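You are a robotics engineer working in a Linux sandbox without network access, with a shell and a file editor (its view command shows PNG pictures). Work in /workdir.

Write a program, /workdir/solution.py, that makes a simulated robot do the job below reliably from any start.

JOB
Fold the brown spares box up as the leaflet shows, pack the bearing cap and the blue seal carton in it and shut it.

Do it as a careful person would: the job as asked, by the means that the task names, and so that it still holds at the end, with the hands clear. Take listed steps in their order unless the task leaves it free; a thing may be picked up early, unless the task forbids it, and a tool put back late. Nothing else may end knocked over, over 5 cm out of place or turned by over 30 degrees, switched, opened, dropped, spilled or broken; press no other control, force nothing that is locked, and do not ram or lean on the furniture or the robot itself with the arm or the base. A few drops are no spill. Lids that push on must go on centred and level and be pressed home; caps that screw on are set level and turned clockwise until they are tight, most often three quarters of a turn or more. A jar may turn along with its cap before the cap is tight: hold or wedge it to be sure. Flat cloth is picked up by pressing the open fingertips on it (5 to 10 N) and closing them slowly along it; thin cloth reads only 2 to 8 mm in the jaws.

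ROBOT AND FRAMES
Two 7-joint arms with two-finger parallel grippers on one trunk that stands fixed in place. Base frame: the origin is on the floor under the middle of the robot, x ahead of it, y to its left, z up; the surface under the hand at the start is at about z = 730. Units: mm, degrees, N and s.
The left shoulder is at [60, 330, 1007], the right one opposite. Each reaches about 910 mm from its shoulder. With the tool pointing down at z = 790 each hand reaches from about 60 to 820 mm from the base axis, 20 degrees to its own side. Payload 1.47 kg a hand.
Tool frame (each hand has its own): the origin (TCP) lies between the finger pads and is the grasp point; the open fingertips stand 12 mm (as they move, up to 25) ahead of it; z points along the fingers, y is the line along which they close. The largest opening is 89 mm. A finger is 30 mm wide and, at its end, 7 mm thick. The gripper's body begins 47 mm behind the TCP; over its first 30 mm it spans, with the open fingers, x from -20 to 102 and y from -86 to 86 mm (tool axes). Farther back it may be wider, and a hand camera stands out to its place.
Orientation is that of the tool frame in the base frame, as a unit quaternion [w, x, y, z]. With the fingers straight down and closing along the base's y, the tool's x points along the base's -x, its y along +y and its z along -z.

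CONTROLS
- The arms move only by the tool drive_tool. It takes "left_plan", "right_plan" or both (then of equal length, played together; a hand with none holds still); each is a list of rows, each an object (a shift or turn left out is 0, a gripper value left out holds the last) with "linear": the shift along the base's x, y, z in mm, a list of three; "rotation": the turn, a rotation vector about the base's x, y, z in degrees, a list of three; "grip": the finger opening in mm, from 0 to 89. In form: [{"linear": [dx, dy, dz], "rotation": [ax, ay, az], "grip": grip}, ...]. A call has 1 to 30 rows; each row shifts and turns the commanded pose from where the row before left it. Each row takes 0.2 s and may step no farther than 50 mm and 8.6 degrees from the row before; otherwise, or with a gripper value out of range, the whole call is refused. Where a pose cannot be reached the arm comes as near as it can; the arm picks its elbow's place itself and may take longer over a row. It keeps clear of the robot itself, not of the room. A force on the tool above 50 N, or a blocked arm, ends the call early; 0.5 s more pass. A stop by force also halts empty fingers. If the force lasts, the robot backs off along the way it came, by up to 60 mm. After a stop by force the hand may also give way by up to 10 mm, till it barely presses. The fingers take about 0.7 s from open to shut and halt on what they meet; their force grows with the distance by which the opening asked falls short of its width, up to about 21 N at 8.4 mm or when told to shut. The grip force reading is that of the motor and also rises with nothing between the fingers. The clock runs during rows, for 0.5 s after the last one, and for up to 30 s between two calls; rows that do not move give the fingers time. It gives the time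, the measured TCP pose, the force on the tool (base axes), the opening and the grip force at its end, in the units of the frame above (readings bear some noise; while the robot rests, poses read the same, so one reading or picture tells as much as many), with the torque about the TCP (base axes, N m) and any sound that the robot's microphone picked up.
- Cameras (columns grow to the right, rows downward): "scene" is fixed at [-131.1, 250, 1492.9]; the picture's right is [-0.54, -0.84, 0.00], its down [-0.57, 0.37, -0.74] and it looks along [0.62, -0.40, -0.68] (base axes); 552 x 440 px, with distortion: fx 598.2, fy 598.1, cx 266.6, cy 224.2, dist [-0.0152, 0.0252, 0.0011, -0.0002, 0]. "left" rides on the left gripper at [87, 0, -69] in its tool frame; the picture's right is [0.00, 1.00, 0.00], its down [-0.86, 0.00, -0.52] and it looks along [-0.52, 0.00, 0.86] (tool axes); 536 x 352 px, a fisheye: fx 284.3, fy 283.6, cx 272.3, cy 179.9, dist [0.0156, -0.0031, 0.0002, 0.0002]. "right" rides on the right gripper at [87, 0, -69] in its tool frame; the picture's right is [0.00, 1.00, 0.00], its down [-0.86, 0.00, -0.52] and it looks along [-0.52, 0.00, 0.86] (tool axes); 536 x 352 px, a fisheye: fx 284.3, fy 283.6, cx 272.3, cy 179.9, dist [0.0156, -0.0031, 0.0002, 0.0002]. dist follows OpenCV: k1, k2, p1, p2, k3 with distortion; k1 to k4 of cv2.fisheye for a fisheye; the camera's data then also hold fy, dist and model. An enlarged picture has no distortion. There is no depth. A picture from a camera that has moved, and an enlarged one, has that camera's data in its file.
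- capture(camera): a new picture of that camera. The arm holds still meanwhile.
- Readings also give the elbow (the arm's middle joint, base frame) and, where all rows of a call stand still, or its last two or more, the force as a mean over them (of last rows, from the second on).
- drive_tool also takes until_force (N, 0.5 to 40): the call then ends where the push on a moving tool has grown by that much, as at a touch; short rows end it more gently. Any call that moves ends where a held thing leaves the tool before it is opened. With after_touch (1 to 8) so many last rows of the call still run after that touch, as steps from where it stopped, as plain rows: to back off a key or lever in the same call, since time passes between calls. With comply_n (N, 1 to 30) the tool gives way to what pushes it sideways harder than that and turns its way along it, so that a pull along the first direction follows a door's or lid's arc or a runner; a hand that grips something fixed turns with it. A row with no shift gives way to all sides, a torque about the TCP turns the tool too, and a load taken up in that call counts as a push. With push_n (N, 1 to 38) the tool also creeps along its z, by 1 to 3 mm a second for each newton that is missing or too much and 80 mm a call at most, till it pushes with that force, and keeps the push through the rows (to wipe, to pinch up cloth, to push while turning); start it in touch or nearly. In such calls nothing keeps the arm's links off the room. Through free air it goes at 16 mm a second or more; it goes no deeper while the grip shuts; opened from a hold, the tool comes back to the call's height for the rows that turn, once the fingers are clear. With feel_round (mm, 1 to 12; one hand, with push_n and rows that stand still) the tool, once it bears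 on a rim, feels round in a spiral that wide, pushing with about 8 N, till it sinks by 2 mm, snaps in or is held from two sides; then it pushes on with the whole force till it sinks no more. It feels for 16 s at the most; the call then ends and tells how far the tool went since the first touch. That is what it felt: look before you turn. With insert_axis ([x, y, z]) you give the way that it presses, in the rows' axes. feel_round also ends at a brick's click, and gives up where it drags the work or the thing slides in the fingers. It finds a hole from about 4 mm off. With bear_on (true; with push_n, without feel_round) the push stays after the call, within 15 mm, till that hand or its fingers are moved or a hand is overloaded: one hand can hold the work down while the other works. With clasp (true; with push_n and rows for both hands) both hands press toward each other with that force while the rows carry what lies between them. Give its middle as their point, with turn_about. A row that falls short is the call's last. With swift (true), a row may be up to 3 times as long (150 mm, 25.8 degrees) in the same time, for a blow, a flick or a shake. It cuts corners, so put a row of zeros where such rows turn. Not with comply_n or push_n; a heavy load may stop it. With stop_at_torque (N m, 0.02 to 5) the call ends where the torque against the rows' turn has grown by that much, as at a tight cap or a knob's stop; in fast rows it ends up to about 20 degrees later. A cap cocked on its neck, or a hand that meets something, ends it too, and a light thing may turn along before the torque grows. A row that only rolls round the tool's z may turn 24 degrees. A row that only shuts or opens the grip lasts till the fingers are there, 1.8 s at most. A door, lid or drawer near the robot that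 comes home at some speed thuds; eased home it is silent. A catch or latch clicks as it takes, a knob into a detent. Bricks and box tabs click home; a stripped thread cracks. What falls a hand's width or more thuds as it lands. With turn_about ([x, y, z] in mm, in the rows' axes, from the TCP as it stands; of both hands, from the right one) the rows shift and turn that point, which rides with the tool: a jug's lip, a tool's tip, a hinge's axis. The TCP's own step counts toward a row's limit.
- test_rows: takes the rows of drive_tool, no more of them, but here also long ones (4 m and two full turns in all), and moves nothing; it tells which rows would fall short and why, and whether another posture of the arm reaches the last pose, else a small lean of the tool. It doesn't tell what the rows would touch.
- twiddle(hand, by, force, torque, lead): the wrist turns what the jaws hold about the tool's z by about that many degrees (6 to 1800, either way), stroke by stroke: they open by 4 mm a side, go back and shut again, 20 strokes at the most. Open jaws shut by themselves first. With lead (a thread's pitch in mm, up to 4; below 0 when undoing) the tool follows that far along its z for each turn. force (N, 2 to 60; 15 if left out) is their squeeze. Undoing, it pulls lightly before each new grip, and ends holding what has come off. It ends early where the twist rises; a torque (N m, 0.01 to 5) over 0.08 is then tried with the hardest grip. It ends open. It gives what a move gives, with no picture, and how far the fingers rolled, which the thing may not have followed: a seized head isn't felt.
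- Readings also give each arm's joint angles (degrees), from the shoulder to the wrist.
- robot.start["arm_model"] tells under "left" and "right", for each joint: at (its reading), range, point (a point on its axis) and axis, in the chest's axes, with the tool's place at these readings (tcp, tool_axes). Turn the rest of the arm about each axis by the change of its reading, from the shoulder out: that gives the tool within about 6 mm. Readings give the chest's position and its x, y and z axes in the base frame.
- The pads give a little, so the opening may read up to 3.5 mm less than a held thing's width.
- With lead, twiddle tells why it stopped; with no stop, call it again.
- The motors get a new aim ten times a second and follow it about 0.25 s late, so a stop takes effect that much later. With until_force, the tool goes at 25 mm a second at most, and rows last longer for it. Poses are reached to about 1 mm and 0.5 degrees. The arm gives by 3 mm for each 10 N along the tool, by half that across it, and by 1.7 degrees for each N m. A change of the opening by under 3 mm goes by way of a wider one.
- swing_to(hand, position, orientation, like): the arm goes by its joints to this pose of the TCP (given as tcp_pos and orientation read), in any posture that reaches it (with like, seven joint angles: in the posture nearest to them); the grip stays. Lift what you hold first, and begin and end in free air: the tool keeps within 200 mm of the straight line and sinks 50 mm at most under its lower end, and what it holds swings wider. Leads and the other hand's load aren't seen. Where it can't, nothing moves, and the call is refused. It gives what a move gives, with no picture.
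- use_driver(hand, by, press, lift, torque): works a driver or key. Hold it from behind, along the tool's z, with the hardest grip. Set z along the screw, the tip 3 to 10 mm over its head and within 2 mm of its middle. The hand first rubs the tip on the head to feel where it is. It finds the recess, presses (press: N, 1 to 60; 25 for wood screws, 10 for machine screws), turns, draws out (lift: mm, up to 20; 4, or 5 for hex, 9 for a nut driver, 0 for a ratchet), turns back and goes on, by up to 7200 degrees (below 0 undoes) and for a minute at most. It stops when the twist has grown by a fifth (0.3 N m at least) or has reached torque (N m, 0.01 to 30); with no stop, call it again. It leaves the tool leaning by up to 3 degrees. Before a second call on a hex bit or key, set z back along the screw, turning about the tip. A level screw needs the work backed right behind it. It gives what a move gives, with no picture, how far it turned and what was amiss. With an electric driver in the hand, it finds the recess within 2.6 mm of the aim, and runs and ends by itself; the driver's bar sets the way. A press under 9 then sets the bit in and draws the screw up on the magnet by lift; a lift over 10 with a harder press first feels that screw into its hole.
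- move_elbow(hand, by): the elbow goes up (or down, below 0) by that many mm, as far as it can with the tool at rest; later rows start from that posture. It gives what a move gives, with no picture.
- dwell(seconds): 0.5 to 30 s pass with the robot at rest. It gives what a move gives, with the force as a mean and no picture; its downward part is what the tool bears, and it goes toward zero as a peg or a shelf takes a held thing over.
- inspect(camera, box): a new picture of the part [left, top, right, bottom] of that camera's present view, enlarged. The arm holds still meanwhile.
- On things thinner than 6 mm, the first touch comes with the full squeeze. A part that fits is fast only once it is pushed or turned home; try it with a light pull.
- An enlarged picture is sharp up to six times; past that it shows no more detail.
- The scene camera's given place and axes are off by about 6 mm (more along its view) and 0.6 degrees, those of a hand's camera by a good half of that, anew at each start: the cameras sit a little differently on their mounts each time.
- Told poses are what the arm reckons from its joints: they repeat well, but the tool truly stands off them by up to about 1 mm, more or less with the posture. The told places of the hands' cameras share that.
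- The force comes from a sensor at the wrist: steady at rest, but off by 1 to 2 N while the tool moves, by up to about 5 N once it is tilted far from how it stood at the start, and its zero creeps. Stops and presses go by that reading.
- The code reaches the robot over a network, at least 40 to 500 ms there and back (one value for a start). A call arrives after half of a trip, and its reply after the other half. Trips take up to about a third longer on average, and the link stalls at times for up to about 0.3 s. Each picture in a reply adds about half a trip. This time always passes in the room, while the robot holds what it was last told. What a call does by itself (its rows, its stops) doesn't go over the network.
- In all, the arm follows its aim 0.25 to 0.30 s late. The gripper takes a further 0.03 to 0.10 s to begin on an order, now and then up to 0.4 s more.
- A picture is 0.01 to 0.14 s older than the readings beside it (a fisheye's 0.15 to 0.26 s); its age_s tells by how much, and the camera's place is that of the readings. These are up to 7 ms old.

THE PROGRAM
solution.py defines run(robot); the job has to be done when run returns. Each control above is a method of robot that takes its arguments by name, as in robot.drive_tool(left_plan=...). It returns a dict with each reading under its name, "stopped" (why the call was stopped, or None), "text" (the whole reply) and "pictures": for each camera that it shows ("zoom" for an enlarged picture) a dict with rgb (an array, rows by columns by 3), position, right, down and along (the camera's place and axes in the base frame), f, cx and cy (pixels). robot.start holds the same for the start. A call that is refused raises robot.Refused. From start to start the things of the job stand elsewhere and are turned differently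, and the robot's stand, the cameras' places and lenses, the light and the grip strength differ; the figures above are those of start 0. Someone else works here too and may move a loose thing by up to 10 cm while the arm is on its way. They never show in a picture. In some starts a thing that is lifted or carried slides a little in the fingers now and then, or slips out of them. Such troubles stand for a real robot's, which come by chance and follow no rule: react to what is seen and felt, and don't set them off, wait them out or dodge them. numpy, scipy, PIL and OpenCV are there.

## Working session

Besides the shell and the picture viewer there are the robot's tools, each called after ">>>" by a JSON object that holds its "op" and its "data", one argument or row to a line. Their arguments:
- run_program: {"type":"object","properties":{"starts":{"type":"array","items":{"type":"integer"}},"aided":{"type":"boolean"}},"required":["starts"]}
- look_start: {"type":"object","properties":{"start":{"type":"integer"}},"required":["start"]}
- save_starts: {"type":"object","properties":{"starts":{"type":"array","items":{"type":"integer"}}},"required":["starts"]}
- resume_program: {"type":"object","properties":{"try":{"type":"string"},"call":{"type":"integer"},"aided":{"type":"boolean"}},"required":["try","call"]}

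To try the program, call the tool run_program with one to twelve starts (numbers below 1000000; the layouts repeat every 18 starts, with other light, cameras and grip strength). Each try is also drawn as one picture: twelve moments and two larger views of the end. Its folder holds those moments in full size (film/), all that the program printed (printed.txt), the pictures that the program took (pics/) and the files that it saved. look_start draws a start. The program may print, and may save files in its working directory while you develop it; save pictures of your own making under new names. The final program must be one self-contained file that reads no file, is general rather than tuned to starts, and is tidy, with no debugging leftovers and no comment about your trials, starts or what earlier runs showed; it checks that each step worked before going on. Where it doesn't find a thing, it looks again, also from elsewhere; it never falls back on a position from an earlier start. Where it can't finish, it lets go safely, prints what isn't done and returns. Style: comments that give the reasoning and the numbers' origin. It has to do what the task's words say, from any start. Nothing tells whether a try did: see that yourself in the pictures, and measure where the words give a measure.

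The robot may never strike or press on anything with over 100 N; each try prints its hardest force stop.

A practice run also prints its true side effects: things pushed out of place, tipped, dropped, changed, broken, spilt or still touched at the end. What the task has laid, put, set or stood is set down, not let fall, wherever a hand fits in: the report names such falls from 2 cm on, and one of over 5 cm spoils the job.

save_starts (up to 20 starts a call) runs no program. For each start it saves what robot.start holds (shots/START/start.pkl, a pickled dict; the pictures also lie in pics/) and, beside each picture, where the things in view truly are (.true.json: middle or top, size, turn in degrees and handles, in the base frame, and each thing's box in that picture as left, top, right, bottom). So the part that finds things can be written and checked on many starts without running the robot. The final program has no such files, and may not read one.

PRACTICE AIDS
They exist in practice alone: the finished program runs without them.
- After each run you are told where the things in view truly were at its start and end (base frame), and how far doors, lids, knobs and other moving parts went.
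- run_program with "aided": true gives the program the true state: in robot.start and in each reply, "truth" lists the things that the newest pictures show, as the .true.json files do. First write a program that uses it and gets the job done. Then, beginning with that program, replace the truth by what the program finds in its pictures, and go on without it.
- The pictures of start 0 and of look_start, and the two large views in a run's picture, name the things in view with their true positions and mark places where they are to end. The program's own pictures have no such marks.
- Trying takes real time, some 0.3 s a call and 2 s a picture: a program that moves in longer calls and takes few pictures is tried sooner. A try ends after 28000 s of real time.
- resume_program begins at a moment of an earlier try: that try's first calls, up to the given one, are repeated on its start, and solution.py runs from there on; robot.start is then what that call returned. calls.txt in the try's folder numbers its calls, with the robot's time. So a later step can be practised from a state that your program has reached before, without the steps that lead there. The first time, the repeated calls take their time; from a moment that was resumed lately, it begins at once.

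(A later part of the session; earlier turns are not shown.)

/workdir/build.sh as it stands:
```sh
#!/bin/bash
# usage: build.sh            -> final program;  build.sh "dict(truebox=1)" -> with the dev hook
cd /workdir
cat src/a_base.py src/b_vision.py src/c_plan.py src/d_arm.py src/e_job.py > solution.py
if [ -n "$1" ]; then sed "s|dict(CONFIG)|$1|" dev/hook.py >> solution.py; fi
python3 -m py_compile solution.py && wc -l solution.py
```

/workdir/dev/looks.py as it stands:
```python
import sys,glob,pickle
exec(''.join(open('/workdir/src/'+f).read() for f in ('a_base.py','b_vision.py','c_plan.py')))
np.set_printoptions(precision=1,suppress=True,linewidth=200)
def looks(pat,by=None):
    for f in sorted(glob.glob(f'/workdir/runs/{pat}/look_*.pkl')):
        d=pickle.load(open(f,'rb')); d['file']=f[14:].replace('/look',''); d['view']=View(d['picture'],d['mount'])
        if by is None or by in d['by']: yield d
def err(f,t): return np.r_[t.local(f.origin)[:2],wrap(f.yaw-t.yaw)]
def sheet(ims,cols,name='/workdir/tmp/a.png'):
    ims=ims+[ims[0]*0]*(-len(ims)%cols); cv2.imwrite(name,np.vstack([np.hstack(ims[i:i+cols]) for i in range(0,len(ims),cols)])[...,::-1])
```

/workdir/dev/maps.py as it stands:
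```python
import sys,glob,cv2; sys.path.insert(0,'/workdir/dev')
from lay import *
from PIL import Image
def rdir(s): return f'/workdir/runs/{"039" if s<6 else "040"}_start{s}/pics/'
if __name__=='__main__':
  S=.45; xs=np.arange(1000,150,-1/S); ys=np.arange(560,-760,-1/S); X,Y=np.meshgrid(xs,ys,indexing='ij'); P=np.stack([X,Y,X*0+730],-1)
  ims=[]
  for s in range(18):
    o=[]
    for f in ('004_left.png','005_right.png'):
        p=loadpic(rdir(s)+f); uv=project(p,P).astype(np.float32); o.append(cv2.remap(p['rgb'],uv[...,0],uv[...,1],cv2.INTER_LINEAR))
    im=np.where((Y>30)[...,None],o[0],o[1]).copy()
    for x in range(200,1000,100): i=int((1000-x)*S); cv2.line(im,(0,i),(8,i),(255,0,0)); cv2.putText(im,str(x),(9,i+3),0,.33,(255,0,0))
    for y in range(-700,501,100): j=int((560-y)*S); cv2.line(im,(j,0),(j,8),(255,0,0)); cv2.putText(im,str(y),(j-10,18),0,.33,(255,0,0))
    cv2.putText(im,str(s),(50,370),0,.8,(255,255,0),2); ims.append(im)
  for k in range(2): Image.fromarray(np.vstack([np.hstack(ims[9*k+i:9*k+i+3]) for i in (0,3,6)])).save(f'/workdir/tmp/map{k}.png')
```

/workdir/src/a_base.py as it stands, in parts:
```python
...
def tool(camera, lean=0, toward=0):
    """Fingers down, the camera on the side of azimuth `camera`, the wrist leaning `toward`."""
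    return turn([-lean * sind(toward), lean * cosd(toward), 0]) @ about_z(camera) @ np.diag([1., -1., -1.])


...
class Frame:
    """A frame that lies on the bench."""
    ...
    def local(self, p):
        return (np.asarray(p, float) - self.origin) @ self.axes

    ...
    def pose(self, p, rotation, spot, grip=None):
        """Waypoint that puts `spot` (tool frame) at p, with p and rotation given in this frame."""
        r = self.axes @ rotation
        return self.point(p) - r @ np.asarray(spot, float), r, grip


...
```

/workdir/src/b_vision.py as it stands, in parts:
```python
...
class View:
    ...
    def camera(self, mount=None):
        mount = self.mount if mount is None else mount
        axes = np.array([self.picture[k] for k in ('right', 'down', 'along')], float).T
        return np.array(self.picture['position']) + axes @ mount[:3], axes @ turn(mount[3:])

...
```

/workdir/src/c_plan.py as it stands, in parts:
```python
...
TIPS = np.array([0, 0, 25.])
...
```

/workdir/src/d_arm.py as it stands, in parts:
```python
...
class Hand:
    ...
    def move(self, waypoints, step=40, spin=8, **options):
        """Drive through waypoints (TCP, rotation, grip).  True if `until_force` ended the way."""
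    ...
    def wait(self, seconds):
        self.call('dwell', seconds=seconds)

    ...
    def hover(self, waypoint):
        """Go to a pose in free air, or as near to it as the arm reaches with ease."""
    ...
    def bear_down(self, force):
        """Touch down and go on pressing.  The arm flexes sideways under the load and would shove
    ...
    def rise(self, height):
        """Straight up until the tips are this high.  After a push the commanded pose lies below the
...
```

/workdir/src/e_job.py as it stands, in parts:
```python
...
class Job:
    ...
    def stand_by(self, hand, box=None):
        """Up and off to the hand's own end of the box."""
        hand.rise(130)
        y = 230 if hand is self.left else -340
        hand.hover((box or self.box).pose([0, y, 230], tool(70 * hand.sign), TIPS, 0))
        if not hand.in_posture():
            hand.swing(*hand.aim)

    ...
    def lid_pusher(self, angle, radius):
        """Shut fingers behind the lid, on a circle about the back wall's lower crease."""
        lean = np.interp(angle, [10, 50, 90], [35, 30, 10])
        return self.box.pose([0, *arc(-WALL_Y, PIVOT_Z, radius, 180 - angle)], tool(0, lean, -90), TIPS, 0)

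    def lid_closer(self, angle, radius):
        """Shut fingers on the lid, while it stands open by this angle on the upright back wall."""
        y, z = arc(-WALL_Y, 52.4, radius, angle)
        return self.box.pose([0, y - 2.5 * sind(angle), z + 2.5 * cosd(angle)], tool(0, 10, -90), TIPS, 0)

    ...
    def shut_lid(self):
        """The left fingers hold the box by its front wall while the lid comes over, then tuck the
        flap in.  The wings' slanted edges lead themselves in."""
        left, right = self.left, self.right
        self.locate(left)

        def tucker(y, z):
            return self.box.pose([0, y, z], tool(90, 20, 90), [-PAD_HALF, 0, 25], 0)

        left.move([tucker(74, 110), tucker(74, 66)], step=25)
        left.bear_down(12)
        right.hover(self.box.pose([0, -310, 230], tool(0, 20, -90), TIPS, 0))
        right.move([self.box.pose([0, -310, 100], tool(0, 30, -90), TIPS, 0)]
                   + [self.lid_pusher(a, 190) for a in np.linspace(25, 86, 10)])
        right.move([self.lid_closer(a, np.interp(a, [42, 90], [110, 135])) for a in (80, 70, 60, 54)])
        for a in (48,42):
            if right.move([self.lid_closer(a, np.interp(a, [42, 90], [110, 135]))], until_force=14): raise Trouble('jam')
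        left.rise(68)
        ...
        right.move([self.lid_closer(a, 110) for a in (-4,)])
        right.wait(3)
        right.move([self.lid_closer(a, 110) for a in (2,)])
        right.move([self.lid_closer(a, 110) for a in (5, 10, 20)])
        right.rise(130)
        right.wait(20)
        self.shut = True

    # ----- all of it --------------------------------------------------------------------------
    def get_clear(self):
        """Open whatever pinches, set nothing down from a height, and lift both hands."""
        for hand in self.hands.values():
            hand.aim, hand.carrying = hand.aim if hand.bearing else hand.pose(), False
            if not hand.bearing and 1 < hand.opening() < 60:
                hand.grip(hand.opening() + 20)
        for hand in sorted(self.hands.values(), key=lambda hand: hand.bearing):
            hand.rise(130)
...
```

```bash
cd /workdir; cat src/b_vision.py
```

```text
# ---------------------------------------------------------------------------------------------
# Seeing
# ---------------------------------------------------------------------------------------------
class View:
    """A picture of a hand's camera.  `mount` corrects the told camera: shift (mm), turn (deg).

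    Colours are log ratios to that of the bench and the card, which fill most of every picture and
    are much alike.  That takes out the camera's brightness and colour cast."""

    def __init__(self, picture, mount=np.zeros(6)):
        self.picture, self.mount = picture, mount
        log = np.log(picture['rgb'].astype(np.float32) + 4)
        warm = log[..., 0] - log[..., 2] > 0.25
        bright = log[..., 1] > np.percentile(log[..., 1], 75) - 0.5
        self.log = log - np.median(log[warm & bright], 0)

    def camera(self, mount=None):
        mount = self.mount if mount is None else mount
        axes = np.array([self.picture[k] for k in ('right', 'down', 'along')], float).T
        return np.array(self.picture['position']) + axes @ mount[:3], axes @ turn(mount[3:])

    def pixels(self, points, mount=None):
        position, axes = self.camera(mount)
        d = (points - position) @ axes
        radius = np.maximum(np.hypot(d[..., 0], d[..., 1]), 1e-9)
        angle = np.arctan2(radius, d[..., 2])
        scale = angle * np.polyval([*self.picture['dist'][::-1], 1], angle ** 2) / radius
        return np.stack([self.picture['f'] * scale * d[..., 0] + self.picture['cx'],
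                         self.picture['fy'] * scale * d[..., 1] + self.picture['cy']], -1)

    def sample(self, points):
        """Log colours at these points of the room; NaN outside the picture."""
        uv = self.pixels(points).astype(np.float32).reshape(points.shape[0], -1, 2)
        out = cv2.remap(self.log, uv[..., 0], uv[..., 1], cv2.INTER_LINEAR,
                        borderMode=cv2.BORDER_CONSTANT, borderValue=(np.nan,) * 3)
        return out.reshape(points.shape)


def grid(frame, xs, ys, z):
    x, y = np.meshgrid(xs, ys, indexing='ij')
    return frame.point(np.stack([x, y, np.full(x.shape, float(z))], -1))


def brown(log):
    """Card or bench.  Shaded card is up to 1.25 darker, the fingers 1.6 or more; grey is 0.45 less warm."""
    with np.errstate(invalid='ignore'):
        return (log[..., 0] - log[..., 2] > -0.2) & (log[..., 1] > -1.42)


# A crease is a dark line about 5 mm wide; the two of the rolled wall merge to one of 12 mm.
# Each entry: the part whose folding hides it, its two ends and its width.
CREASES = [('back', (-38, -WALL_Y), (38, -WALL_Y), 5), ('back', (-95, LID_Y), (95, LID_Y), 5),
           ('flap', (-90, FLAP_Y), (90, FLAP_Y), 5),
           ('front', (-34, WALL_Y), (34, WALL_Y), 5),
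           ('front', (-98, (ROLL_Y + INNER_Y) / 2), (98, (ROLL_Y + INNER_Y) / 2), 12)]
for _s in (1, -1):
    CREASES += [(('side', _s), (_s * SIDE_X, -78), (_s * SIDE_X, 78), 5),
                (('side', _s), (_s * 110, EAR_Y), (_s * 150, EAR_Y), 5),
                (('side', _s), (_s * 110, -EAR_Y), (_s * 150, -EAR_Y), 5),
                (('ears', 1), (_s * 81, WALL_Y), (_s * 99, WALL_Y), 5),
                (('ears', -1), (_s * 42, -WALL_Y), (_s * 99, -WALL_Y), 5),
                (('wing', _s), (_s * WING_X, -294), (_s * WING_X, -146), 5)]


# A standing panel is darker than what lies flat, and its foot stays put however far it leans.
# Each entry: the part whose folding raises it, the foot's two ends and the panel's thickness.
FEET = [('front', (-95, 83.4), (95, 83.4), 9.6), ('flap', (-88, FLAP_Y), (88, FLAP_Y), CARD)]
for _s in (1, -1):
    FEET += [(('side', _s), (_s * SIDE_X, -72), (_s * SIDE_X, 72), CARD),
             (('wing', _s), (_s * WING_X, -275), (_s * WING_X, -155), CARD),
             ('front', (_s * 66, -EAR_Y), (_s * 96, -EAR_Y), CARD)]


def box_lines(folded):
    """The lines on the bench by which the box is found at this stage: (end, end, width, is a foot)."""
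    lines = ([(a, b, width, False) for part, a, b, width in CREASES if part not in folded]
             + [(a, b, width, True) for part, a, b, width in FEET if part in folded])
    return [line for line in lines if 'back' not in folded or line[0][1] > -WALL_Y]


def search_box(views, lines, middle, half, yaws):
    """Coarse pose of the box within `half` of a place: the best match of its lines in top views."""
    step, best = 2.0, (-np.inf, None)
    line = np.arange(-half - 360, half + 360, step)
    tops = []
    for view in views:
        log = view.sample(grid(WORLD, middle.x + line, middle.y + line, CARD))
        known = ndimage.binary_erosion(brown(log), iterations=3)
        tops.append((np.nan_to_num(log.mean(-1)), known.astype(np.float32), view.camera()[0]))
    for yaw in yaws:
        frame = Frame(middle.x, middle.y, yaw)
        warp = cv2.getRotationMatrix2D((len(line) / 2,) * 2, -yaw, 1)
        maps, count = np.zeros((2, 2, len(line), len(line)), np.float32), 0     # crease or foot, and its axis
        for grey, known, camera in tops:
            grey, known = (cv2.warpAffine(a, warp, a.shape) for a in (grey, known))
            count = count + known
            for axis in (0, 1):
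                smooth = cv2.blur(cv2.GaussianBlur(grey, (0, 0), 1.0), (5, 1) if axis == 0 else (1, 5))
                before, after = np.roll(smooth, 4, axis), np.roll(smooth, -4, axis)
                away = np.expand_dims(np.sign(line - frame.local(camera)[axis]), 1 - axis)
                maps[0, axis] += known * np.clip((before + after) / 2 - smooth - np.abs(before - after) / 4, -0.06, 0.06)
                maps[1, axis] += known * np.clip(away * (np.roll(smooth, 1, axis) - np.roll(smooth, -1, axis)) / 3, -0.06, 0.06)
        maps /= np.maximum(count, 1)
        score = 0
        for a, b, _, foot in lines:
            n, axis = int(np.hypot(b[0] - a[0], b[1] - a[1]) / step), int(a[0] != b[0])
            total = cv2.boxFilter(maps[int(foot), axis], -1, (n, 1) if axis == 0 else (1, n), normalize=False)
            score = score + np.roll(total, [-int(round((p + q) / 2 / step)) for p, q in zip(a, b)], (0, 1))
        score[np.hypot(*np.meshgrid(line, line)) > half] = -np.inf
        i, j = np.unravel_index(np.argmax(score), score.shape)
        if score[i, j] > best[0]:
            best = (score[i, j], frame.child(line[i], line[j]))
    return best


class Sighting:
    """Short pieces of the box's lines, with how strongly a view shows each at offsets across it."""

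    STEP = 0.5

    def __init__(self, view, frame, lines, reach):
        self.view, self.frame = view, frame
        self.offsets = np.arange(-reach - 14, reach + 14.1, self.STEP)
        middles, normals, responses = [], [], []
        for a, b, width, foot in lines:
            a, b = np.array([*a, CARD]), np.array([*b, CARD])
            length = np.linalg.norm(b - a)
            along = (b - a) / length
            normal = np.array([-along[1], along[0], 0])
            normal *= np.copysign(1, (a - frame.local(view.camera()[0])) @ normal)      # away from the camera
            a -= foot * width / 2 * normal
            count = max(1, round(length / 26))
            for t in (np.arange(count) + 0.5) * length / count:
                run = np.linspace(-0.5, 0.5, 20) * length / count
                patch = a + (t + run)[:, None, None] * along + self.offsets[:, None] * normal
                middles.append(a + t * along)
                normals.append(normal)
                responses.append(self._response(view.sample(frame.point(patch)), width, foot))
        self.middles, self.normals, self.responses = np.array(middles), np.array(normals), np.array(responses)

    def _response(self, log, width, foot):
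        """Depth of a dark line of this width, or for a foot the step to dark, which is 3 times as strong."""
        grey = np.nan_to_num(log.mean(-1)).mean(0)
        gap = round((1.5 if foot else width / 2 + 3.5) / self.STEP)
        smooth = ndimage.gaussian_filter1d(grey, (0.7 if foot else width / 4) / self.STEP)
        before, after = np.roll(smooth, gap), np.roll(smooth, -gap)
        step = before - after
        if foot:                                    # less the slope of the soft shadow in front of it
            strength = (step - np.maximum(np.roll(step, 4 * gap), 0)) / 3
        else:
            strength = (before + after) / 2 - smooth - np.abs(step) / 4
        clear = ndimage.minimum_filter1d(brown(log).mean(0) > 0.6, 2 * gap + 5, mode='constant')
        return np.where(clear, strength, 0)

    def across(self, dx, dy, dyaw):
        """Each piece's offset if the box stood moved by this much."""
        dx, dy, a = (np.asarray(v, float)[..., None] for v in (dx, dy, np.radians(dyaw)))
        x, y = self.middles[:, 0], self.middles[:, 1]
        return (dx - a * y) * self.normals[:, 0] + (dy + a * x) * self.normals[:, 1]

    def best_shift(self, reach):
        """The pose within reach that puts most pieces on a line; single strong lines count little."""
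        line = np.arange(-reach, reach + 0.1, 1.0)
        dx, dy, dyaw = np.meshgrid(line, line, np.linspace(-1, 1, 21) * reach / 4, indexing='ij')
        index = np.rint((self.across(dx, dy, dyaw) - self.offsets[0]) / self.STEP).astype(int)
        index = np.clip(index, 0, len(self.offsets) - 1)
        score = np.tanh(np.maximum(self.responses, 0) / 0.08)[np.arange(len(self.middles)), index].sum(-1)
        best = np.unravel_index(np.argmax(score), score.shape)
        return self.frame.child(dx[best], dy[best], dyaw[best])

    def marks(self):
        """For the pieces seen within 3 mm of their place: the ray (camera axes), the piece and its normal."""
        near = np.abs(self.offsets) <= 3
        peaks = np.argmax(self.responses[:, near], 1)
        seen = (self.responses[:, near].max(1) > 0.03) & (peaks > 0) & (peaks < near.sum() - 1)
        points = self.frame.point(self.middles + self.offsets[near][peaks][:, None] * self.normals)
        position, axes = self.view.camera()
        return ((points - position) @ axes)[seen], self.middles[seen], self.normals[seen]


def mark_errors(view, marks, frame, mount=None):
    """How far across its line each mark's ray meets the box (mm)."""
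    rays, middles, normals = marks
    position, axes = view.camera(mount)
    rays = rays @ axes.T
    hits = position + rays * ((BENCH_Z + middles[:, 2] - position[2]) / rays[:, 2])[:, None]
    return ((frame.local(hits) - middles) * normals).sum(1)


def fit_box(view, guess, lines, reach=14):
    """The box's pose near `guess`, and the number of pieces that agree with it in x and in y."""
    frame = Sighting(view, guess, lines, reach).best_shift(reach)
    for _ in range(2):
        marks = Sighting(view, frame, lines, 3).marks()
        start = np.array(list(frame))
        # The weak pull toward the start only settles directions in which no line was seen.
        errors = lambda p: np.r_[mark_errors(view, marks, Frame(*p)), 0.05 * (p - start)]
        frame = Frame(*least_squares(errors, start, loss='cauchy', f_scale=0.8).x)
    agree = np.abs(mark_errors(view, marks, frame)) < 1.5
    return frame, np.abs(marks[2][agree, :2]).sum(0)


def calibrate(views, guess, lines):
    """Fit the flat blank and the mounts of both cameras together.  views: {hand: [View, ...]}."""
    marks = [(k, view, Sighting(view, fit_box(view, guess, lines)[0], lines, 3).marks())
             for k, hand in enumerate(views) for view in views[hand]]
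    spread = np.tile([2.5, 2.5, 2.5, 0.35, 0.35, 0.35], len(views))     # the stated mounting errors

    def errors(p):
        return np.concatenate([mark_errors(view, m, Frame(*p[:3]), p[3 + 6 * k:9 + 6 * k])
                               for k, view, m in marks] + [p[3:] / spread])

    p = least_squares(errors, np.r_[list(guess), np.zeros(len(spread))], loss='soft_l1').x
    return Frame(*p[:3]), {hand: p[3 + 6 * k:9 + 6 * k] for k, hand in enumerate(views)}


def tints(log):
    """Redness, yellowness and brightness."""
    d = cv2.GaussianBlur(log, (3, 3), 0)
    return d[..., 0] - d[..., 1], d[..., 1] - d[..., 2], d[..., 1]


class Bench:
    """The bench's front edge, and how far each place on it is from anything that stands there."""

    STEP = 3.0
    XS, YS = np.arange(100, 950, STEP), np.arange(-800, 560, STEP)

    def __init__(self, views, items):
        bare = np.zeros((len(self.XS), len(self.YS)), bool)
        for view in views:
            red, yellow, light = tints(view.sample(grid(WORLD, self.XS, self.YS, 0)))
            with np.errstate(invalid='ignore'):
                bare |= (np.abs(red) < 0.1) & (np.abs(yellow) < 0.13) & (light > -0.5)
        labels, _ = ndimage.label(ndimage.binary_opening(bare, iterations=2))
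        bare = labels == np.argmax(np.bincount(labels[labels > 0]))
        # The blank may overhang and the fingers hide stretches, hence a fit that ignores outliers.
        seen = bare.any(0)
        first, ys = self.XS[bare.argmax(0)[seen]] - self.STEP / 2, self.YS[seen]
        self.edge = least_squares(lambda p: p[0] + p[1] * ys - first, [np.median(first), 0],
                                  loss='cauchy', f_scale=3).x
        points = grid(WORLD, self.XS, self.YS, 0)
        taken = ~bare & (self.support(points) > 12)
        for item in items:                          # these may be moved, so they are kept apart
            taken &= np.linalg.norm(points - item.origin, axis=-1) > 52
        self.distance = ndimage.distance_transform_edt(~ndimage.binary_opening(taken)) * self.STEP

    def support(self, points):
        """How far points lie behind the front edge."""
        return points[..., 0] - self.edge[0] - self.edge[1] * points[..., 1]

    def room(self, points):
        i = np.clip(np.rint((points[..., 0] - self.XS[0]) / self.STEP), 0, len(self.XS) - 1).astype(int)
        j = np.clip(np.rint((points[..., 1] - self.YS[0]) / self.STEP), 0, len(self.YS) - 1).astype(int)
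        return self.distance[i, j]


# Length, width and height of the two items.
ITEMS = {'bearing cap': (80, 24, 24), 'seal carton': (45, 45, 22)}


def item_blobs(view, name, near):
    """Blobs of the item's colour that lie on bare bench or card, each with how ill it fits its shape."""
    length, width, height = ITEMS[name]
    step, xs, ys = 1.2, np.arange(150, 900, 1.2), np.arange(-750, 520, 1.2)
    if near is not None:
        step, xs, ys = 0.7, near.x + np.arange(-160, 160, 0.7), near.y + np.arange(-160, 160, 0.7)
    # Halfway up, the sides that show beyond the top leave the outline's middle where it is.
    log = view.sample(grid(WORLD, xs, ys, height / 2))
    red, yellow, light = tints(log)
    with np.errstate(invalid='ignore'):
        bare = (np.abs(red + yellow) < 0.25) & (light > -1.2)
        if name == 'seal carton':                   # blue is 1.15 less warm than card, grey 0.5
            mask = (red + yellow < -0.8) & (light > -1.3)
        else:
            mask = (np.abs(red + yellow + 0.5) < 0.25) & (light > -0.9)
    size = np.ones((round(4 / step),) * 2)
    mask = ndimage.binary_closing(mask, size, iterations=2)
    mask = ndimage.binary_opening(ndimage.binary_fill_holes(mask), size, iterations=2)
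    for contour in cv2.findContours(mask.astype(np.uint8), cv2.RETR_EXTERNAL, cv2.CHAIN_APPROX_NONE)[0]:
        (j, i), (a, b), angle = cv2.minAreaRect(contour)
        fill = cv2.contourArea(contour) / max(a * b, 1)
        misfit = max(abs(max(a, b) * step - length - 3) / 16, abs(min(a, b) * step - width - 4) / 14, (1 - fill) / 0.4)
        if misfit < 1:
            ring = np.zeros(mask.shape, np.uint8)
            cv2.polylines(ring, [cv2.boxPoints(((j, i), (a + 16 / step, b + 16 / step), angle)).astype(np.int32)], True, 1)
            if bare[ring > 0].mean() > 0.6:
                yield misfit, Frame(xs[0] + i * step, ys[0] + j * step, 90 - angle if a > b else -angle)


def find_item(views, name, near=None):
    """The item's frame (x along its length), or None."""
    blobs = [blob for view in views for blob in item_blobs(view, name, near)]
    return min(blobs, key=lambda blob: blob[0])[1] if blobs else None
```

```bash
cd /workdir; cat src/c_plan.py; cat dev/hook.py; cat dev/lg.sh
```

```text
# ---------------------------------------------------------------------------------------------
# Where the box should stand for a step
# ---------------------------------------------------------------------------------------------
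SCOOP_OPENING = 75.0            # at this opening a pad's lower corner is the finger's lowest point
SCOOP_LEAN = 20.0               # the pad leans back by this much so that the edge rides on it
EAR_CAMERA = 65.0               # the camera's azimuth at the ears: off the holder and off the wrist's stop
HOLD_LEAN = 24.0                # a holding hand leans out of the working hand's way


class Panel:
    """A flat panel to be scooped up.  Its own frame lies on its crease, -x toward its free edge."""

    def __init__(self, hand, crease, outward, length, along, camera, room):
        self.hand, self.crease, self.yaw, self.length = hand, crease, outward - 180, length
        self.along = along      # where along the edge it is taken
        self.camera = camera    # the hand's camera is on the +y (1) or -y (-1) side of that frame
        self.room = room        # what the hand needs beyond the edge

    def frame(self, box):
        return box.child(*self.crease, self.yaw)

    def rotation(self, roll, lean, yaw=0):
        """Jaws across the edge: rolled along it, leaning back from it and turned about the vertical."""
        return about_z(yaw * self.camera) @ turn([0, -lean, 0]) @ tool(90 * self.camera, roll, -90 * self.camera)

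    def corner(self, x, opening=SCOOP_OPENING):
        """A lower corner of the outer finger's pad, in the tool frame."""
        return np.array([x, -self.camera * opening / 2, tip_z(opening) - 0.5])


# The working hand's camera always points away from the holding hand.
PANELS = {'front': Panel('left', (0, INNER_Y), 90, FRONT_EDGE - INNER_Y, 0, 1, 30),
          'flap': Panel('right', (0, FLAP_Y), -90, FLAP_Y - FLAP_EDGE, 0, -1, 30)}
for _s in (1, -1):
    PANELS['side', _s] = Panel('right', (_s * SIDE_X, 0), 90 - 90 * _s, SIDE_EDGE - SIDE_X, 45 * _s, _s, 45)
    PANELS['wing', _s] = Panel('right', (_s * WING_X, -228), 90 - 90 * _s, WING_EDGE - WING_X, 12 * _s, _s, 45)

# Hand, place and lean's azimuth of the fingertips that hold the card down.
HOLDS = {'base front': ('left', (0, 55), 110), 'base back': ('right', (0, -35), -90),
         'lid': ('left', (0, -163), 95), 'base middle': ('left', (0, 30), 95)}
TIPS = np.array([0, 0, 25.])
HEEL = np.array([PAD_HALF, 0, 24.5])            # the corner of the shut tips that a leaning hand presses with

# Where each item is set down: side by side, clear of where the wings and the flap go in.
PLACES = {'bearing cap': (-35, -10), 'seal carton': (30, -10)}


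def holding_tool(name):
    hand, _, toward = HOLDS[name]
    return tool(90 if hand == 'left' else -90, HOLD_LEAN, toward)


def outline(folded):
    """Points round the card that still lies flat, and round the tray."""
    rings = [[(-105, 90), (105, 90), (105, -138), (99, -303), (-99, -303), (-105, -138), (-105, 90)]]
    if 'front' not in folded:
        rings.append([(-104, 90), (-100, 198), (100, 198), (104, 90)])
    if 'flap' not in folded:
        rings.append([(-93, -303), (-81, -345), (81, -345), (93, -303)])
    for s in (1, -1):
        wide = 112 if ('side', s) in folded else SIDE_EDGE
        rings.append([(s * wide, EAR_Y), (s * wide, -EAR_Y)])
        for end in (1, -1):
            if ('ears', end) not in folded:         # on a standing side an ear splays out
                rings.append([(s * wide, end * EAR_Y), (s * max(wide, 128), end * 138), (s * 104, end * EAR_END)])
        if ('wing', s) not in folded:
            rings.append([(s * 99, -144), (s * 141, -185), (s * 141, -277), (s * 99, -294)])
    return np.concatenate([np.linspace(a, b, 1 + int(np.hypot(a[0] - b[0], a[1] - b[1]) / 20), endpoint=False)
                           for ring in rings for a, b in zip(ring, ring[1:])])


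class Needs:
    """What a step asks of the box's place, all in the box frame."""

    def __init__(self):
        self.poses = []         # (hand, TCP, rotation) that must be in reach
        self.supported = [(x, y) for x in (-95, 95) for y in (-80, 80)]     # points over the bench
        self.free = []          # (x, y, radius) that must be clear

    def reach(self, hand, p, rotation, spot=TIPS, frame=WORLD):
        tcp, rotation, _ = frame.pose(p, rotation, spot)
        self.poses.append((hand, tcp - WORLD.origin, rotation))

    def hold(self, name):
        hand, place, _ = HOLDS[name]
        for z in (CARD, 110):
            self.reach(hand, [*place, z], holding_tool(name), HEEL)

    def scoop(self, name):
        panel = PANELS[name]
        frame, edge, y = panel.frame(WORLD), -panel.length, panel.along
        for x, z, roll, lean, yaw in ((edge - 8, 0, 5, 3, 4), (edge - 8, 110, 5, 3, 4),
                                      (edge + 12, 15, -13, SCOOP_LEAN, -4), (-22, 38, 0, SCOOP_LEAN, 0),
                                      (42, 15, 0, 0, 0)):
            self.reach(panel.hand, [x, y, z], panel.rotation(roll, lean, yaw), panel.corner(0), frame)
        self.supported += [frame.point([edge - 8, y + d, 0])[:2] for d in (-PAD_HALF, PAD_HALF)]
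        self.free += [(*frame.point([edge, y + d, 0])[:2], panel.room) for d in (-PAD_HALF, PAD_HALF)]


def split(step):
    """A step's kind and sign: far (1) or near (-1) for sides and wings, front (1) or back for ears."""
    return step if isinstance(step, tuple) else (step, 0)


def hold_for(step):
    if step in (('ears', 1), 'front'):
        return 'base back'
    return {'flap': 'lid', 'wing': 'lid', 'back': 'base middle'}.get(split(step)[0], 'base front')


def needs_of(step):
    needs = Needs()
    kind, s = split(step)
    if kind != 'handle':
        needs.hold(hold_for(step))
    if kind == 'handle':                            # a standing side, pinched to slide the box
        for z in (20, 110):
            needs.reach('right', (103 * s, -20, z), tool(-90))
    elif kind == 'side':
        needs.scoop(step)
    elif kind == 'ears':
        for x in (1, -1):
            for p in ((148 * x, 90 * s, 14), (148 * x, 90 * s, 100), (90 * x, 135 * s, 14), (70 * x, 50 * s, 14)):
                needs.reach('left' if s > 0 else 'right', p, tool(EAR_CAMERA * s))
            needs.free += [(148 * x, 90 * s, 28), (120 * x, 135 * s, 24)]
    elif kind == 'front':
        needs.scoop(step)
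        needs.reach('left', (0, 45, 50), tool(0, -5, 90))
    elif kind in ('flap', 'wing'):
        needs.scoop(step)
        needs.supported += [(x, y) for x in (-80, 80) for y in (-145, -285)]
    else:                                           # raising the lid, packing and shutting
        needs.reach('right', (0, -300, 14), tool(0))
        needs.reach('right', (0, -345, 8), tool(0, 35, -90))
        needs.reach('right', (0, 25, 52), tool(0, 10, -90))
        needs.reach('right', (0, -90, 190), tool(0, 10, -90))
        needs.supported.append((0, -345))
        needs.free.append((0, -350, 30))
        for place in PLACES.values():
            needs.reach('left', (*place, 90), tool(90, 8, 90))
    return needs


def wrist_distance(hand, tcp, fingers):
    """From the shoulder to the wrist's centre, which lies beside the tool's axis, toward the shoulder."""
    d = tcp - WRIST_BACK * fingers - SHOULDER[hand]
    along = (d * fingers).sum(-1)
    across = np.sqrt(np.maximum((d * d).sum(-1) - along ** 2, 0))
    return np.hypot(across - WRIST_OFFSET, along)


def wrist_roll(hand, tcp, rotation):
    """The camera's azimuth counted from straight away from the shoulder: the last joint's angle."""
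    d = tcp - WRIST_BACK * rotation[..., 2] - SHOULDER[hand]
    return wrap(np.degrees(np.arctan2(rotation[..., 1, 0], rotation[..., 0, 0]) - np.arctan2(d[..., 1], d[..., 0])))


def reach_margin(hand, tcp, rotation):
    """mm to spare: the elbow works between 135 and 649 mm, the last joint up to 175 degrees.  Near
    the body the outward elbow uses up 30 of those."""
    distance = wrist_distance(hand, tcp, rotation[..., 2])
    roll = np.interp(distance, [230, 330], [135, 163]) - np.abs(wrist_roll(hand, tcp, rotation))
    return np.minimum(np.minimum(632 - distance, distance - 160), 2 * roll)


class Planner:
    """Rates poses of the box (rows of x, y, yaw) by the mm they leave to spare."""

    ENOUGH, AMPLE = 0.0, 12.0

    def __init__(self, bench, items):
        self.bench, self.items = bench, items

    @staticmethod
    def _placed(poses, p):
        c, s = cosd(poses[:, 2]), sind(poses[:, 2])
        return np.stack([poses[:, 0] + c * p[0] - s * p[1], poses[:, 1] + s * p[0] + c * p[1],
                         np.full(len(poses), BENCH_Z + (p[2] if len(p) > 2 else 0))], -1)

    def _room(self, points, beside_items=0):
        room = self.bench.room(points)
        for name, item in self.items.items():
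            over = np.maximum(np.abs(item.local(points)[:, :2]) - np.array(ITEMS[name][:2]) / 2, 0)
            room = np.minimum(room, np.hypot(*over.T) + beside_items)
        return room

    def _gaps(self, poses, folded):
        return np.array([self._room(self._placed(poses, p)) for p in outline(folded)])

    def margin(self, poses, needs):
        turns = Rotation.from_euler('z', poses[:, 2:], degrees=True).as_matrix()
        margins = [reach_margin(hand, self._placed(poses, p), turns @ r) for hand, p, r in needs.poses]
        margins += [self.bench.support(self._placed(poses, p)) - 3 for p in needs.supported]
        # The items are lower than the finger's linkage, so only the finger itself needs room there.
        margins += [self._room(self._placed(poses, (x, y)), max(0, r - 24)) - r for x, y, r in needs.free]
        return np.min(margins, 0)

    def suits(self, box, step):
        return self.margin(np.array([list(box)]), needs_of(step))[0]

    def better_place(self, box, folded, steps, side):
        """A pose that suits the first of the steps and as many after it as can be, and to which the
        box can slide straight without touching anything, held by this side."""
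        here = np.array(list(box))
        poses = np.stack(np.meshgrid(here[0] + np.arange(-160, 161, 8), here[1] + np.arange(-160, 321, 10),
                                     np.arange(-30, 31, 3), indexing='ij'), -1).reshape(-1, 3)
        spare = np.minimum(self.margin(poses, needs_of(('handle', side))), self.margin(poses, needs_of(steps[0])))
        poses, spare = poses[spare > -25], spare[spare > -25]
        # No point of the outline may come nearer to anything than 8 mm, or than it already is.
        least = np.minimum(self._gaps(here[None], folded) - 2, 8)
        for t in np.linspace(1, 1 / 16, 16):        # steps shorter than an item is wide
            clear = (self._gaps(here + t * (poses - here), folded) >= least).all(0)
            poses, spare = poses[clear], spare[clear]
        if not len(poses):
            return None
        for step in steps[1:]:
            also = np.minimum(spare, self.margin(poses, needs_of(step)))
            good = also >= self.ENOUGH + 6          # the card creeps a few mm with each fold
            if not good.any():
                break
            poses, spare = poses[good], also[good]
        way = np.hypot(*(poses - here)[:, :2].T) + 2 * np.abs(poses[:, 2] - here[2])
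        return Frame(*poses[np.argmax(np.minimum(spare, 2 * self.AMPLE) - 0.03 * way)])




# ======================= DEV HOOK (never in the final program) =======================
import os, pickle, builtins, traceback, time as _time
np.set_printoptions(precision=1, suppress=True, linewidth=250)
CFG = dict(CONFIG)
_log = open('log.txt', 'a'); _jl = open('joints.txt', 'a')
def log(*a): builtins.print(' '.join(' '.join(str(x) for x in a).split()), file=_log, flush=True)
def print(*a): builtins.print(*a); log('PRINT', *a)
TRUTH = {}; NCALL = [CFG.get('call', 0)]; JOB = []
SHORT={'left side':'Ls','right side':'Rs','left front ear':'LF','right front ear':'RF','left back ear':'LB','right back ear':'RB','front wall':'fw','wall top':'wt','inner wall':'iw','back wall':'bw','lid':'lid','left lid wing':'Lw','right lid wing':'Rw','lid flap':'fl'}
def take(r):
    for t in r.get('truth') or []: TRUTH[t['name'].replace('brown spares box ', '')] = dict(t, n=NCALL[0])
def trueframe():
    if 'brown spares box' not in TRUTH: return None
    n = TRUTH['brown spares box']['n']; t = {k: v for k, v in TRUTH.items() if v['n'] == n}
    ref = {'right side': (-101.5, 0), 'left side': (101.5, 0), 'front wall': (0, 86.6), 'back wall': (0, -86.6)}
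    if abs(t.get('back wall', {'now': 9})['now']) < 2:
        ref['lid'] = (0, -137.5)
        if abs(t.get('lid', {'now': 9})['now']) < 2: ref.update({'lid flap': (0, -300.6), 'left lid wing': (97, -219.2), 'right lid wing': (-97, -219.2)})
    A = np.array([(0, 0)] + [ref[k] for k in ref if k in t], float); Q = np.array([t['brown spares box']['centre'][:2]] + [t[k]['pivot'][:2] for k in ref if k in t], float)
    a = A - A.mean(0); q = Q - Q.mean(0)
    ang = np.degrees(np.arctan2((a[:, 0] * q[:, 1] - a[:, 1] * q[:, 0]).sum(), (a * q).sum())) if len(A) > 3 else wrap(t['brown spares box']['yaw'] + 180)
    return Frame(*(Q.mean(0) - about_z(ang)[:2, :2] @ A.mean(0)), ang)
def err(f, t=None):
    t = t or trueframe()
    return None if t is None or f is None else np.r_[t.local(f.origin)[:2], wrap(f.yaw - t.yaw)]
LAST = {}
def angles(all=False):
    out = [(v, round(TRUTH[k]['now'])) for k, v in SHORT.items() if k in TRUTH]
    s = ' '.join(f"{v}={n}" for v, n in out if (abs(n) > 1.5 if all else abs(n - LAST.get(v, 0)) >= 1))
    LAST.update(out); return s
_call = Hand.call
def call(self, control, **a):
    r = _call(self, control, **a); NCALL[0] += 1; take(r); job = JOB[0]; box = job.box or WORLD
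    builtins.print(NCALL[0], control, self.name[0], np.round(r[self.name + '_joint angles']).astype(int) if self.name + '_joint angles' in r else '', file=_jl, flush=True)
    odd = {k: r[k] for k in r if 'reach' in k or 'short' in k or 'sound' in k or 'hear' in k or 'micro' in k}
    if control != 'capture' and (control != 'dwell' or a['seconds'] > .6):
        f = [x.name for x in traceback.extract_stack()[:-1] if x.name not in ('move', 'shift', 'call', 'wrapped')]
        o = job.left if self is job.right else job.right
        why = r['stopped'] and ('T' if 'as was asked' in r['stopped'] else 'STOP ' + r['stopped'][:90])
        log(f"{NCALL[0]} {r['clock']:.0f}s", '.'.join(f[-2:]), self.name[0], self.at(box, [0, 0, tip_z(self.opening())]), 'F', self.force() @ box.axes, f'g{self.opening()}',
            'o', np.round(o.force() @ box.axes).astype(int), '|', angles(), '|', err(job.box), why or '', odd or '',
            np.round(r[self.name + '_joint angles']).astype(int) if any('reach' in k or 'short' in k for k in odd) else '')
    return r
Hand.call = call
_look = Hand.look; LOOKS = []
def look(self):
    v = _look(self); job = JOB[0]; t = trueframe()
    LOOKS.append(dict(call=NCALL[0], hand=self.name, picture=v.picture, mount=self.mount, true=t and list(t), guess=job.box and list(job.box), folded=list(job.folded), held=job.held,
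                      truth={k: dict(x) for k, x in TRUTH.items()}, by=[x.name for x in traceback.extract_stack()[-4:-1]]))
    pickle.dump(LOOKS[-1], open(f'look_{NCALL[0]:04d}.pkl', 'wb'))
    return v
Hand.look = look
if CFG.get('truebox'):
    _fit = fit_box
    def fit_box(view, guess, lines, reach=14):
        if JOB[0].planner is None: return _fit(view, guess, lines, reach)
        if lines:
            f, n = _fit(view, guess, lines, reach); log('  fit', err(f), n)
        return trueframe(), np.array([20, 20])
_locate = Job.locate
def locate(self, hand, *a):
    v = _locate(self, hand, *a); log('  located', np.array(list(self.box)), 'err', err(self.box)); return v
Job.locate = locate
_fi = find_item
def find_item(views, name, near=None):
    f = _fi(views, name, near); t = TRUTH.get('blue seal carton' if name == 'seal carton' else name)
    t = t and Frame(*t['centre'][:2], t['yaw']); e = t and err(f, t)
    if e is not None: P = 180 if name == 'bearing cap' else 90; e[2] = (e[2] + P / 2) % P - P / 2
    log('  item', name, f and np.array(list(f)), 'err', e)
    return t if CFG.get('trueitems') and t else f
find_item.__name__ = 'find_item'
class Stop(Exception): pass
def save(job, tag):
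    b = job.planner.bench
    pickle.dump(dict(box=list(job.box), items={k: list(v) for k, v in job.items.items()}, folded=job.folded, packed=job.packed, held=job.held, edge=b.edge, distance=b.distance, truth=TRUTH,
                     hands={k: (h.mount, h.aim, h.bearing) for k, h in job.hands.items()}, readings={k: v for k, v in job.left.readings.items() if k != 'pictures'}), open(f'state_{NCALL[0]}.pkl', 'wb'))
    log('=====', tag, 'call', NCALL[0], np.array(list(job.box)), angles(True))
for _n in ('make_ready', 'pack_all', 'shut_lid'):
    def wrapped(self, *a, _f=getattr(Job, _n), _n=_n):
        save(self, (_n, a and a[0][0], a and round(self.planner.suits(self.box, a[0][0]))))
        if CFG.get('stop') in (_n, a and a[0][0]): raise Stop()
        return _f(self, *a)
    setattr(Job, _n, wrapped)
_pack = Job.pack_all
def pack_all(self):
    if not CFG.get('nopack'): return _pack(self)
    self.let_go(); self.stand_by(self.right)
Job.pack_all = pack_all
_survey = Job.survey
def survey(self):
    if 'call' not in CFG:
        _survey(self); log('mounts', self.left.mount, self.right.mount, 'err', err(self.box), 'edge', self.planner.bench.edge * [1, 1000]); return
    s = pickle.load(open(f"/workdir/runs/{CFG['try']}/state_{CFG['call']}.pkl", 'rb'))
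    self.box = Frame(*s['box']); self.items = {k: Frame(*v) for k, v in s['items'].items()}; self.folded, self.packed, self.held = s['folded'], s['packed'], s['held']
    b = Bench.__new__(Bench); b.edge, b.distance = s['edge'], s['distance']; self.planner = Planner(b, self.items); TRUTH.update(s['truth'])
    for k, h in self.hands.items(): h.mount, h.aim, h.bearing = s['hands'][k]
Job.survey = survey
_init = Job.__init__
def init(self, robot):
    if 'resume' in CFG and robot.start['clock'] > 0:
        st = lambda t: pickle.load(open(f"/workdir/runs/{t[0]}/state_{t[1]}.pkl", 'rb'))
        t = min(CFG['resume'], key=lambda t: abs(st(t)['readings']['clock'] - robot.start['clock']))
        CFG['try'], CFG['call'] = t[:2]; NCALL[0] = t[1]
        if len(t) > 2: CFG.update(t[2])
    BENDS.update(CFG.get('bends', {}))
    if 'call' in CFG and 'left_tcp_pos' not in robot.start:
        robot.start.update(pickle.load(open(f"/workdir/runs/{CFG['try']}/state_{CFG['call']}.pkl", 'rb'))['readings'])
    if 'arm_model' not in robot.start: robot.start['arm_model'] = pickle.load(open('/workdir/shots/0/start.pkl', 'rb'))['arm_model']
    _init(self, robot); JOB.append(self); take(robot.start)
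Job.__init__ = init
_run = run
def run(robot):
    try: _run(robot)
    except Stop: pass
    except Exception: log(traceback.format_exc()); raise
    log('END', angles(True))
#!/bin/bash
# lg.sh run from to : compact log between two patterns
sed -n "/$2/,/$3/p" /workdir/runs/$1*/log.txt | grep -v "right_sides\|stand_by\|^fit\|^located" | sed 's/fold\.//; s/do_all\.//; s/roll_front_wall/rfw/; s/STOP stopped in/STOP/; s/ \+/ /g; s/\[ /[/g' | cut -c1-${4:-150}
```

```bash
cd /workdir; cp -r src src_bak_ctx$(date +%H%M); python3 - <<'E'
import re
p='src/b_vision.py'; s=open(p).read()
old=s[s.index("            if bare[ring > 0].mean() > 0.6:"):s.index("def find_item")]
new='''            blob = Frame(xs[0] + i * step, ys[0] + j * step, 90 - angle if a > b else -angle)
            x, y, z = blob.local(view.camera()[0])
            slant = np.hypot(x, y) / z              # seen flatter than 45 degrees, tall things mimic the items
            if bare[ring > 0].mean() > 0.6 and slant < 1:
                yield misfit + slant / 2, blob


'''
s=s.replace(old,new); open(p,'w').write(s)
p='src/e_job.py'; s=open(p).read()
old=s[s.index("        left.move([tucker(74, 110), tucker(74, 66)], step=25)"):s.index("    # ----- all of it")]
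new='''        def closing(*angles):
            return [self.lid_closer(a, np.interp(a, [42, 90], [110, 135])) for a in angles]

        left.move([tucker(74, 110), tucker(74, 66)], step=25)
        left.bear_down(12)
        right.hover(self.box.pose([0, -310, 230], tool(0, 20, -90), TIPS, 0))
        right.move([self.box.pose([0, -310, 100], tool(0, 30, -90), TIPS, 0)]
                   + [self.lid_pusher(a, 190) for a in np.linspace(25, 86, 10)])
        right.move(closing(80, 70, 60, 54))
        right.move(closing(48, 42))
        left.rise(68)
        left.move([tucker(110, 68)])
        right.move(closing(35, 30, 25, 19))
        left.move([tucker(70, 68)], step=8)
        right.move(closing(16, 12))
        left.move([tucker(100, 68)], step=8)
        self.stand_by(left)
        right.move(closing(9, 6, 3))
        right.move(closing(1, -1))
        right.wait(3)
        right.move(closing(2, 5, 10, 20))
        right.rise(130)
        right.wait(5)
        self.shut = True

'''
s=s.replace(old,new); open(p,'w').write(s)
E
sed -n 1,200p dev/t8.py | head -40; python3 dev/t8.py 2>&1 | tail -22; ./build.sh "dict()"
```

```text
exec(open('/workdir/dev/looks.py').read())
sys.path.insert(0,'/workdir/dev')
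from maps import rdir,things,loadpic
import time; L=box_lines([]); ims=[]
for s in range(18):
    V=[View(loadpic(rdir(s)+f)) for f in ('004_left.png','005_right.png')]; T=things(s); t0=time.time()
    t=T['brown spares box']; t=Frame(*t['centre'][:2],wrap(t['yaw']+180))
    sc,f=max((search_box([v],L,Frame(520,-150,0),330,np.arange(-70,71,1.5)) for v in V),key=lambda x:x[0]); t1=time.time()-t0
    o=[];its={}
    for name,tn in (('bearing cap','bearing cap'),('seal carton','blue seal carton')):
        k=T[tn]; its[name]=Frame(*k['centre'][:2],k['yaw'])
        for v in V:
            it=find_item([v],name); P=180 if name[0]=='b' else 90
            o.append('-' if it is None else str(np.round([it.x-k['centre'][0],it.y-k['centre'][1],(it.yaw-k['yaw']+P/2)%P-P/2]).astype(int)))
    b=Bench(V,its.values())
    print(' '.join(f'{s} {err(f,t).round()} {o} {b.edge*[1,1000]} {t1:.1f}s'.split()).replace("'",''))
    ims.append(np.dstack([np.clip(b.distance[::-1,::-1]*2+(b.distance[::-1,::-1]>0)*60,0,255).astype(np.uint8)[::2,::2]]*3))
sheet(ims,4)
0 [-2. 3. 0.] [[0 0 1], [-2 6 4], [1 0 0], [-2 7 0]] [276.7 -4. ] 4.8s
1 [-2. -0. 0.] [[-1 -2 -1], [-2 5 1], [1 0 1], -] [377.3 0.6] 4.8s
2 [ 3. 4. -1.] [[ 4 -3 0], [6 6 0], [ 3 -2 1], [5 7 0]] [380.8 0.4] 4.6s
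3 [ 4. -1. 0.] [[5 0 0], [ 2 -8 -1], [ 4 1 -1], [ 2 -7 0]] [284.6 -0.4] 4.6s
4 [-3. 1. 1.] [[-3 3 0], [-5 11 1], [-5 2 1], [-9 7 2]] [270.3 -2.8] 4.5s
5 [-1. 0. 0.] [[-1 2 -1], [ 1 13 1], [-4 5 1], [5 8 1]] [274.2 3.1] 4.6s
6 [-0. 4. 1.] [[1 1 1], [1 5 0], [0 3 1], [3 1 1]] [184.6 2.9] 4.6s
7 [-1. 3. 1.] [-, -, [-4 -1 -2], [ 2 5 -2]] [226.4 -5.3] 4.4s
8 [-3. 0. -0.] [[-2 3 -1], [-3 4 0], [-4 2 -1], [-2 1 -1]] [278.5 0.3] 4.7s
9 [-2. -1. 0.] [[1 1 1], [-1 4 0], [ 0 1 -1], -] [279.8 -4.6] 4.7s
10 [ 2. -4. -0.] [[10 1 -1], [5 6 1], [4 1 0], [0 3 1]] [278.7 -0.2] 4.4s
11 [6. 1. 0.] [[0 3 1], -, [2 5 0], -] [226.5 6.9] 4.4s
12 [ 4. -1. 0.] [[ 1 8 -1], [ 5 6 -2], -, -] [281.4 2.1] 4.3s
13 [-0. -4. -1.] [[ 3 -5 0], [ 1 -3 0], [-2 -8 1], [-1 -6 1]] [323.6 -4.1] 4.2s
14 [ 1. 3. -0.] [[-1 -1 -1], [ 6 12 0], [-1 -2 -1], [ 0 9 -1]] [275.4 -8.5] 4.2s
15 [-2. 4. -0.] [[4 2 0], [ 2 12 1], [4 3 0], [ 2 10 -2]] [278.8 1.5] 4.5s
16 [ 7. 2. -0.] [[ 7 6 -1], -, [10 3 -1], [ 4 13 1]] [329.8 -0.8] 4.6s
17 [2. 1. 0.] [[ 2 -1 1], [2 3 1], [-1 -3 1], [1 2 1]] [231.7 -3.1] 4.6s
1443 solution.py
```

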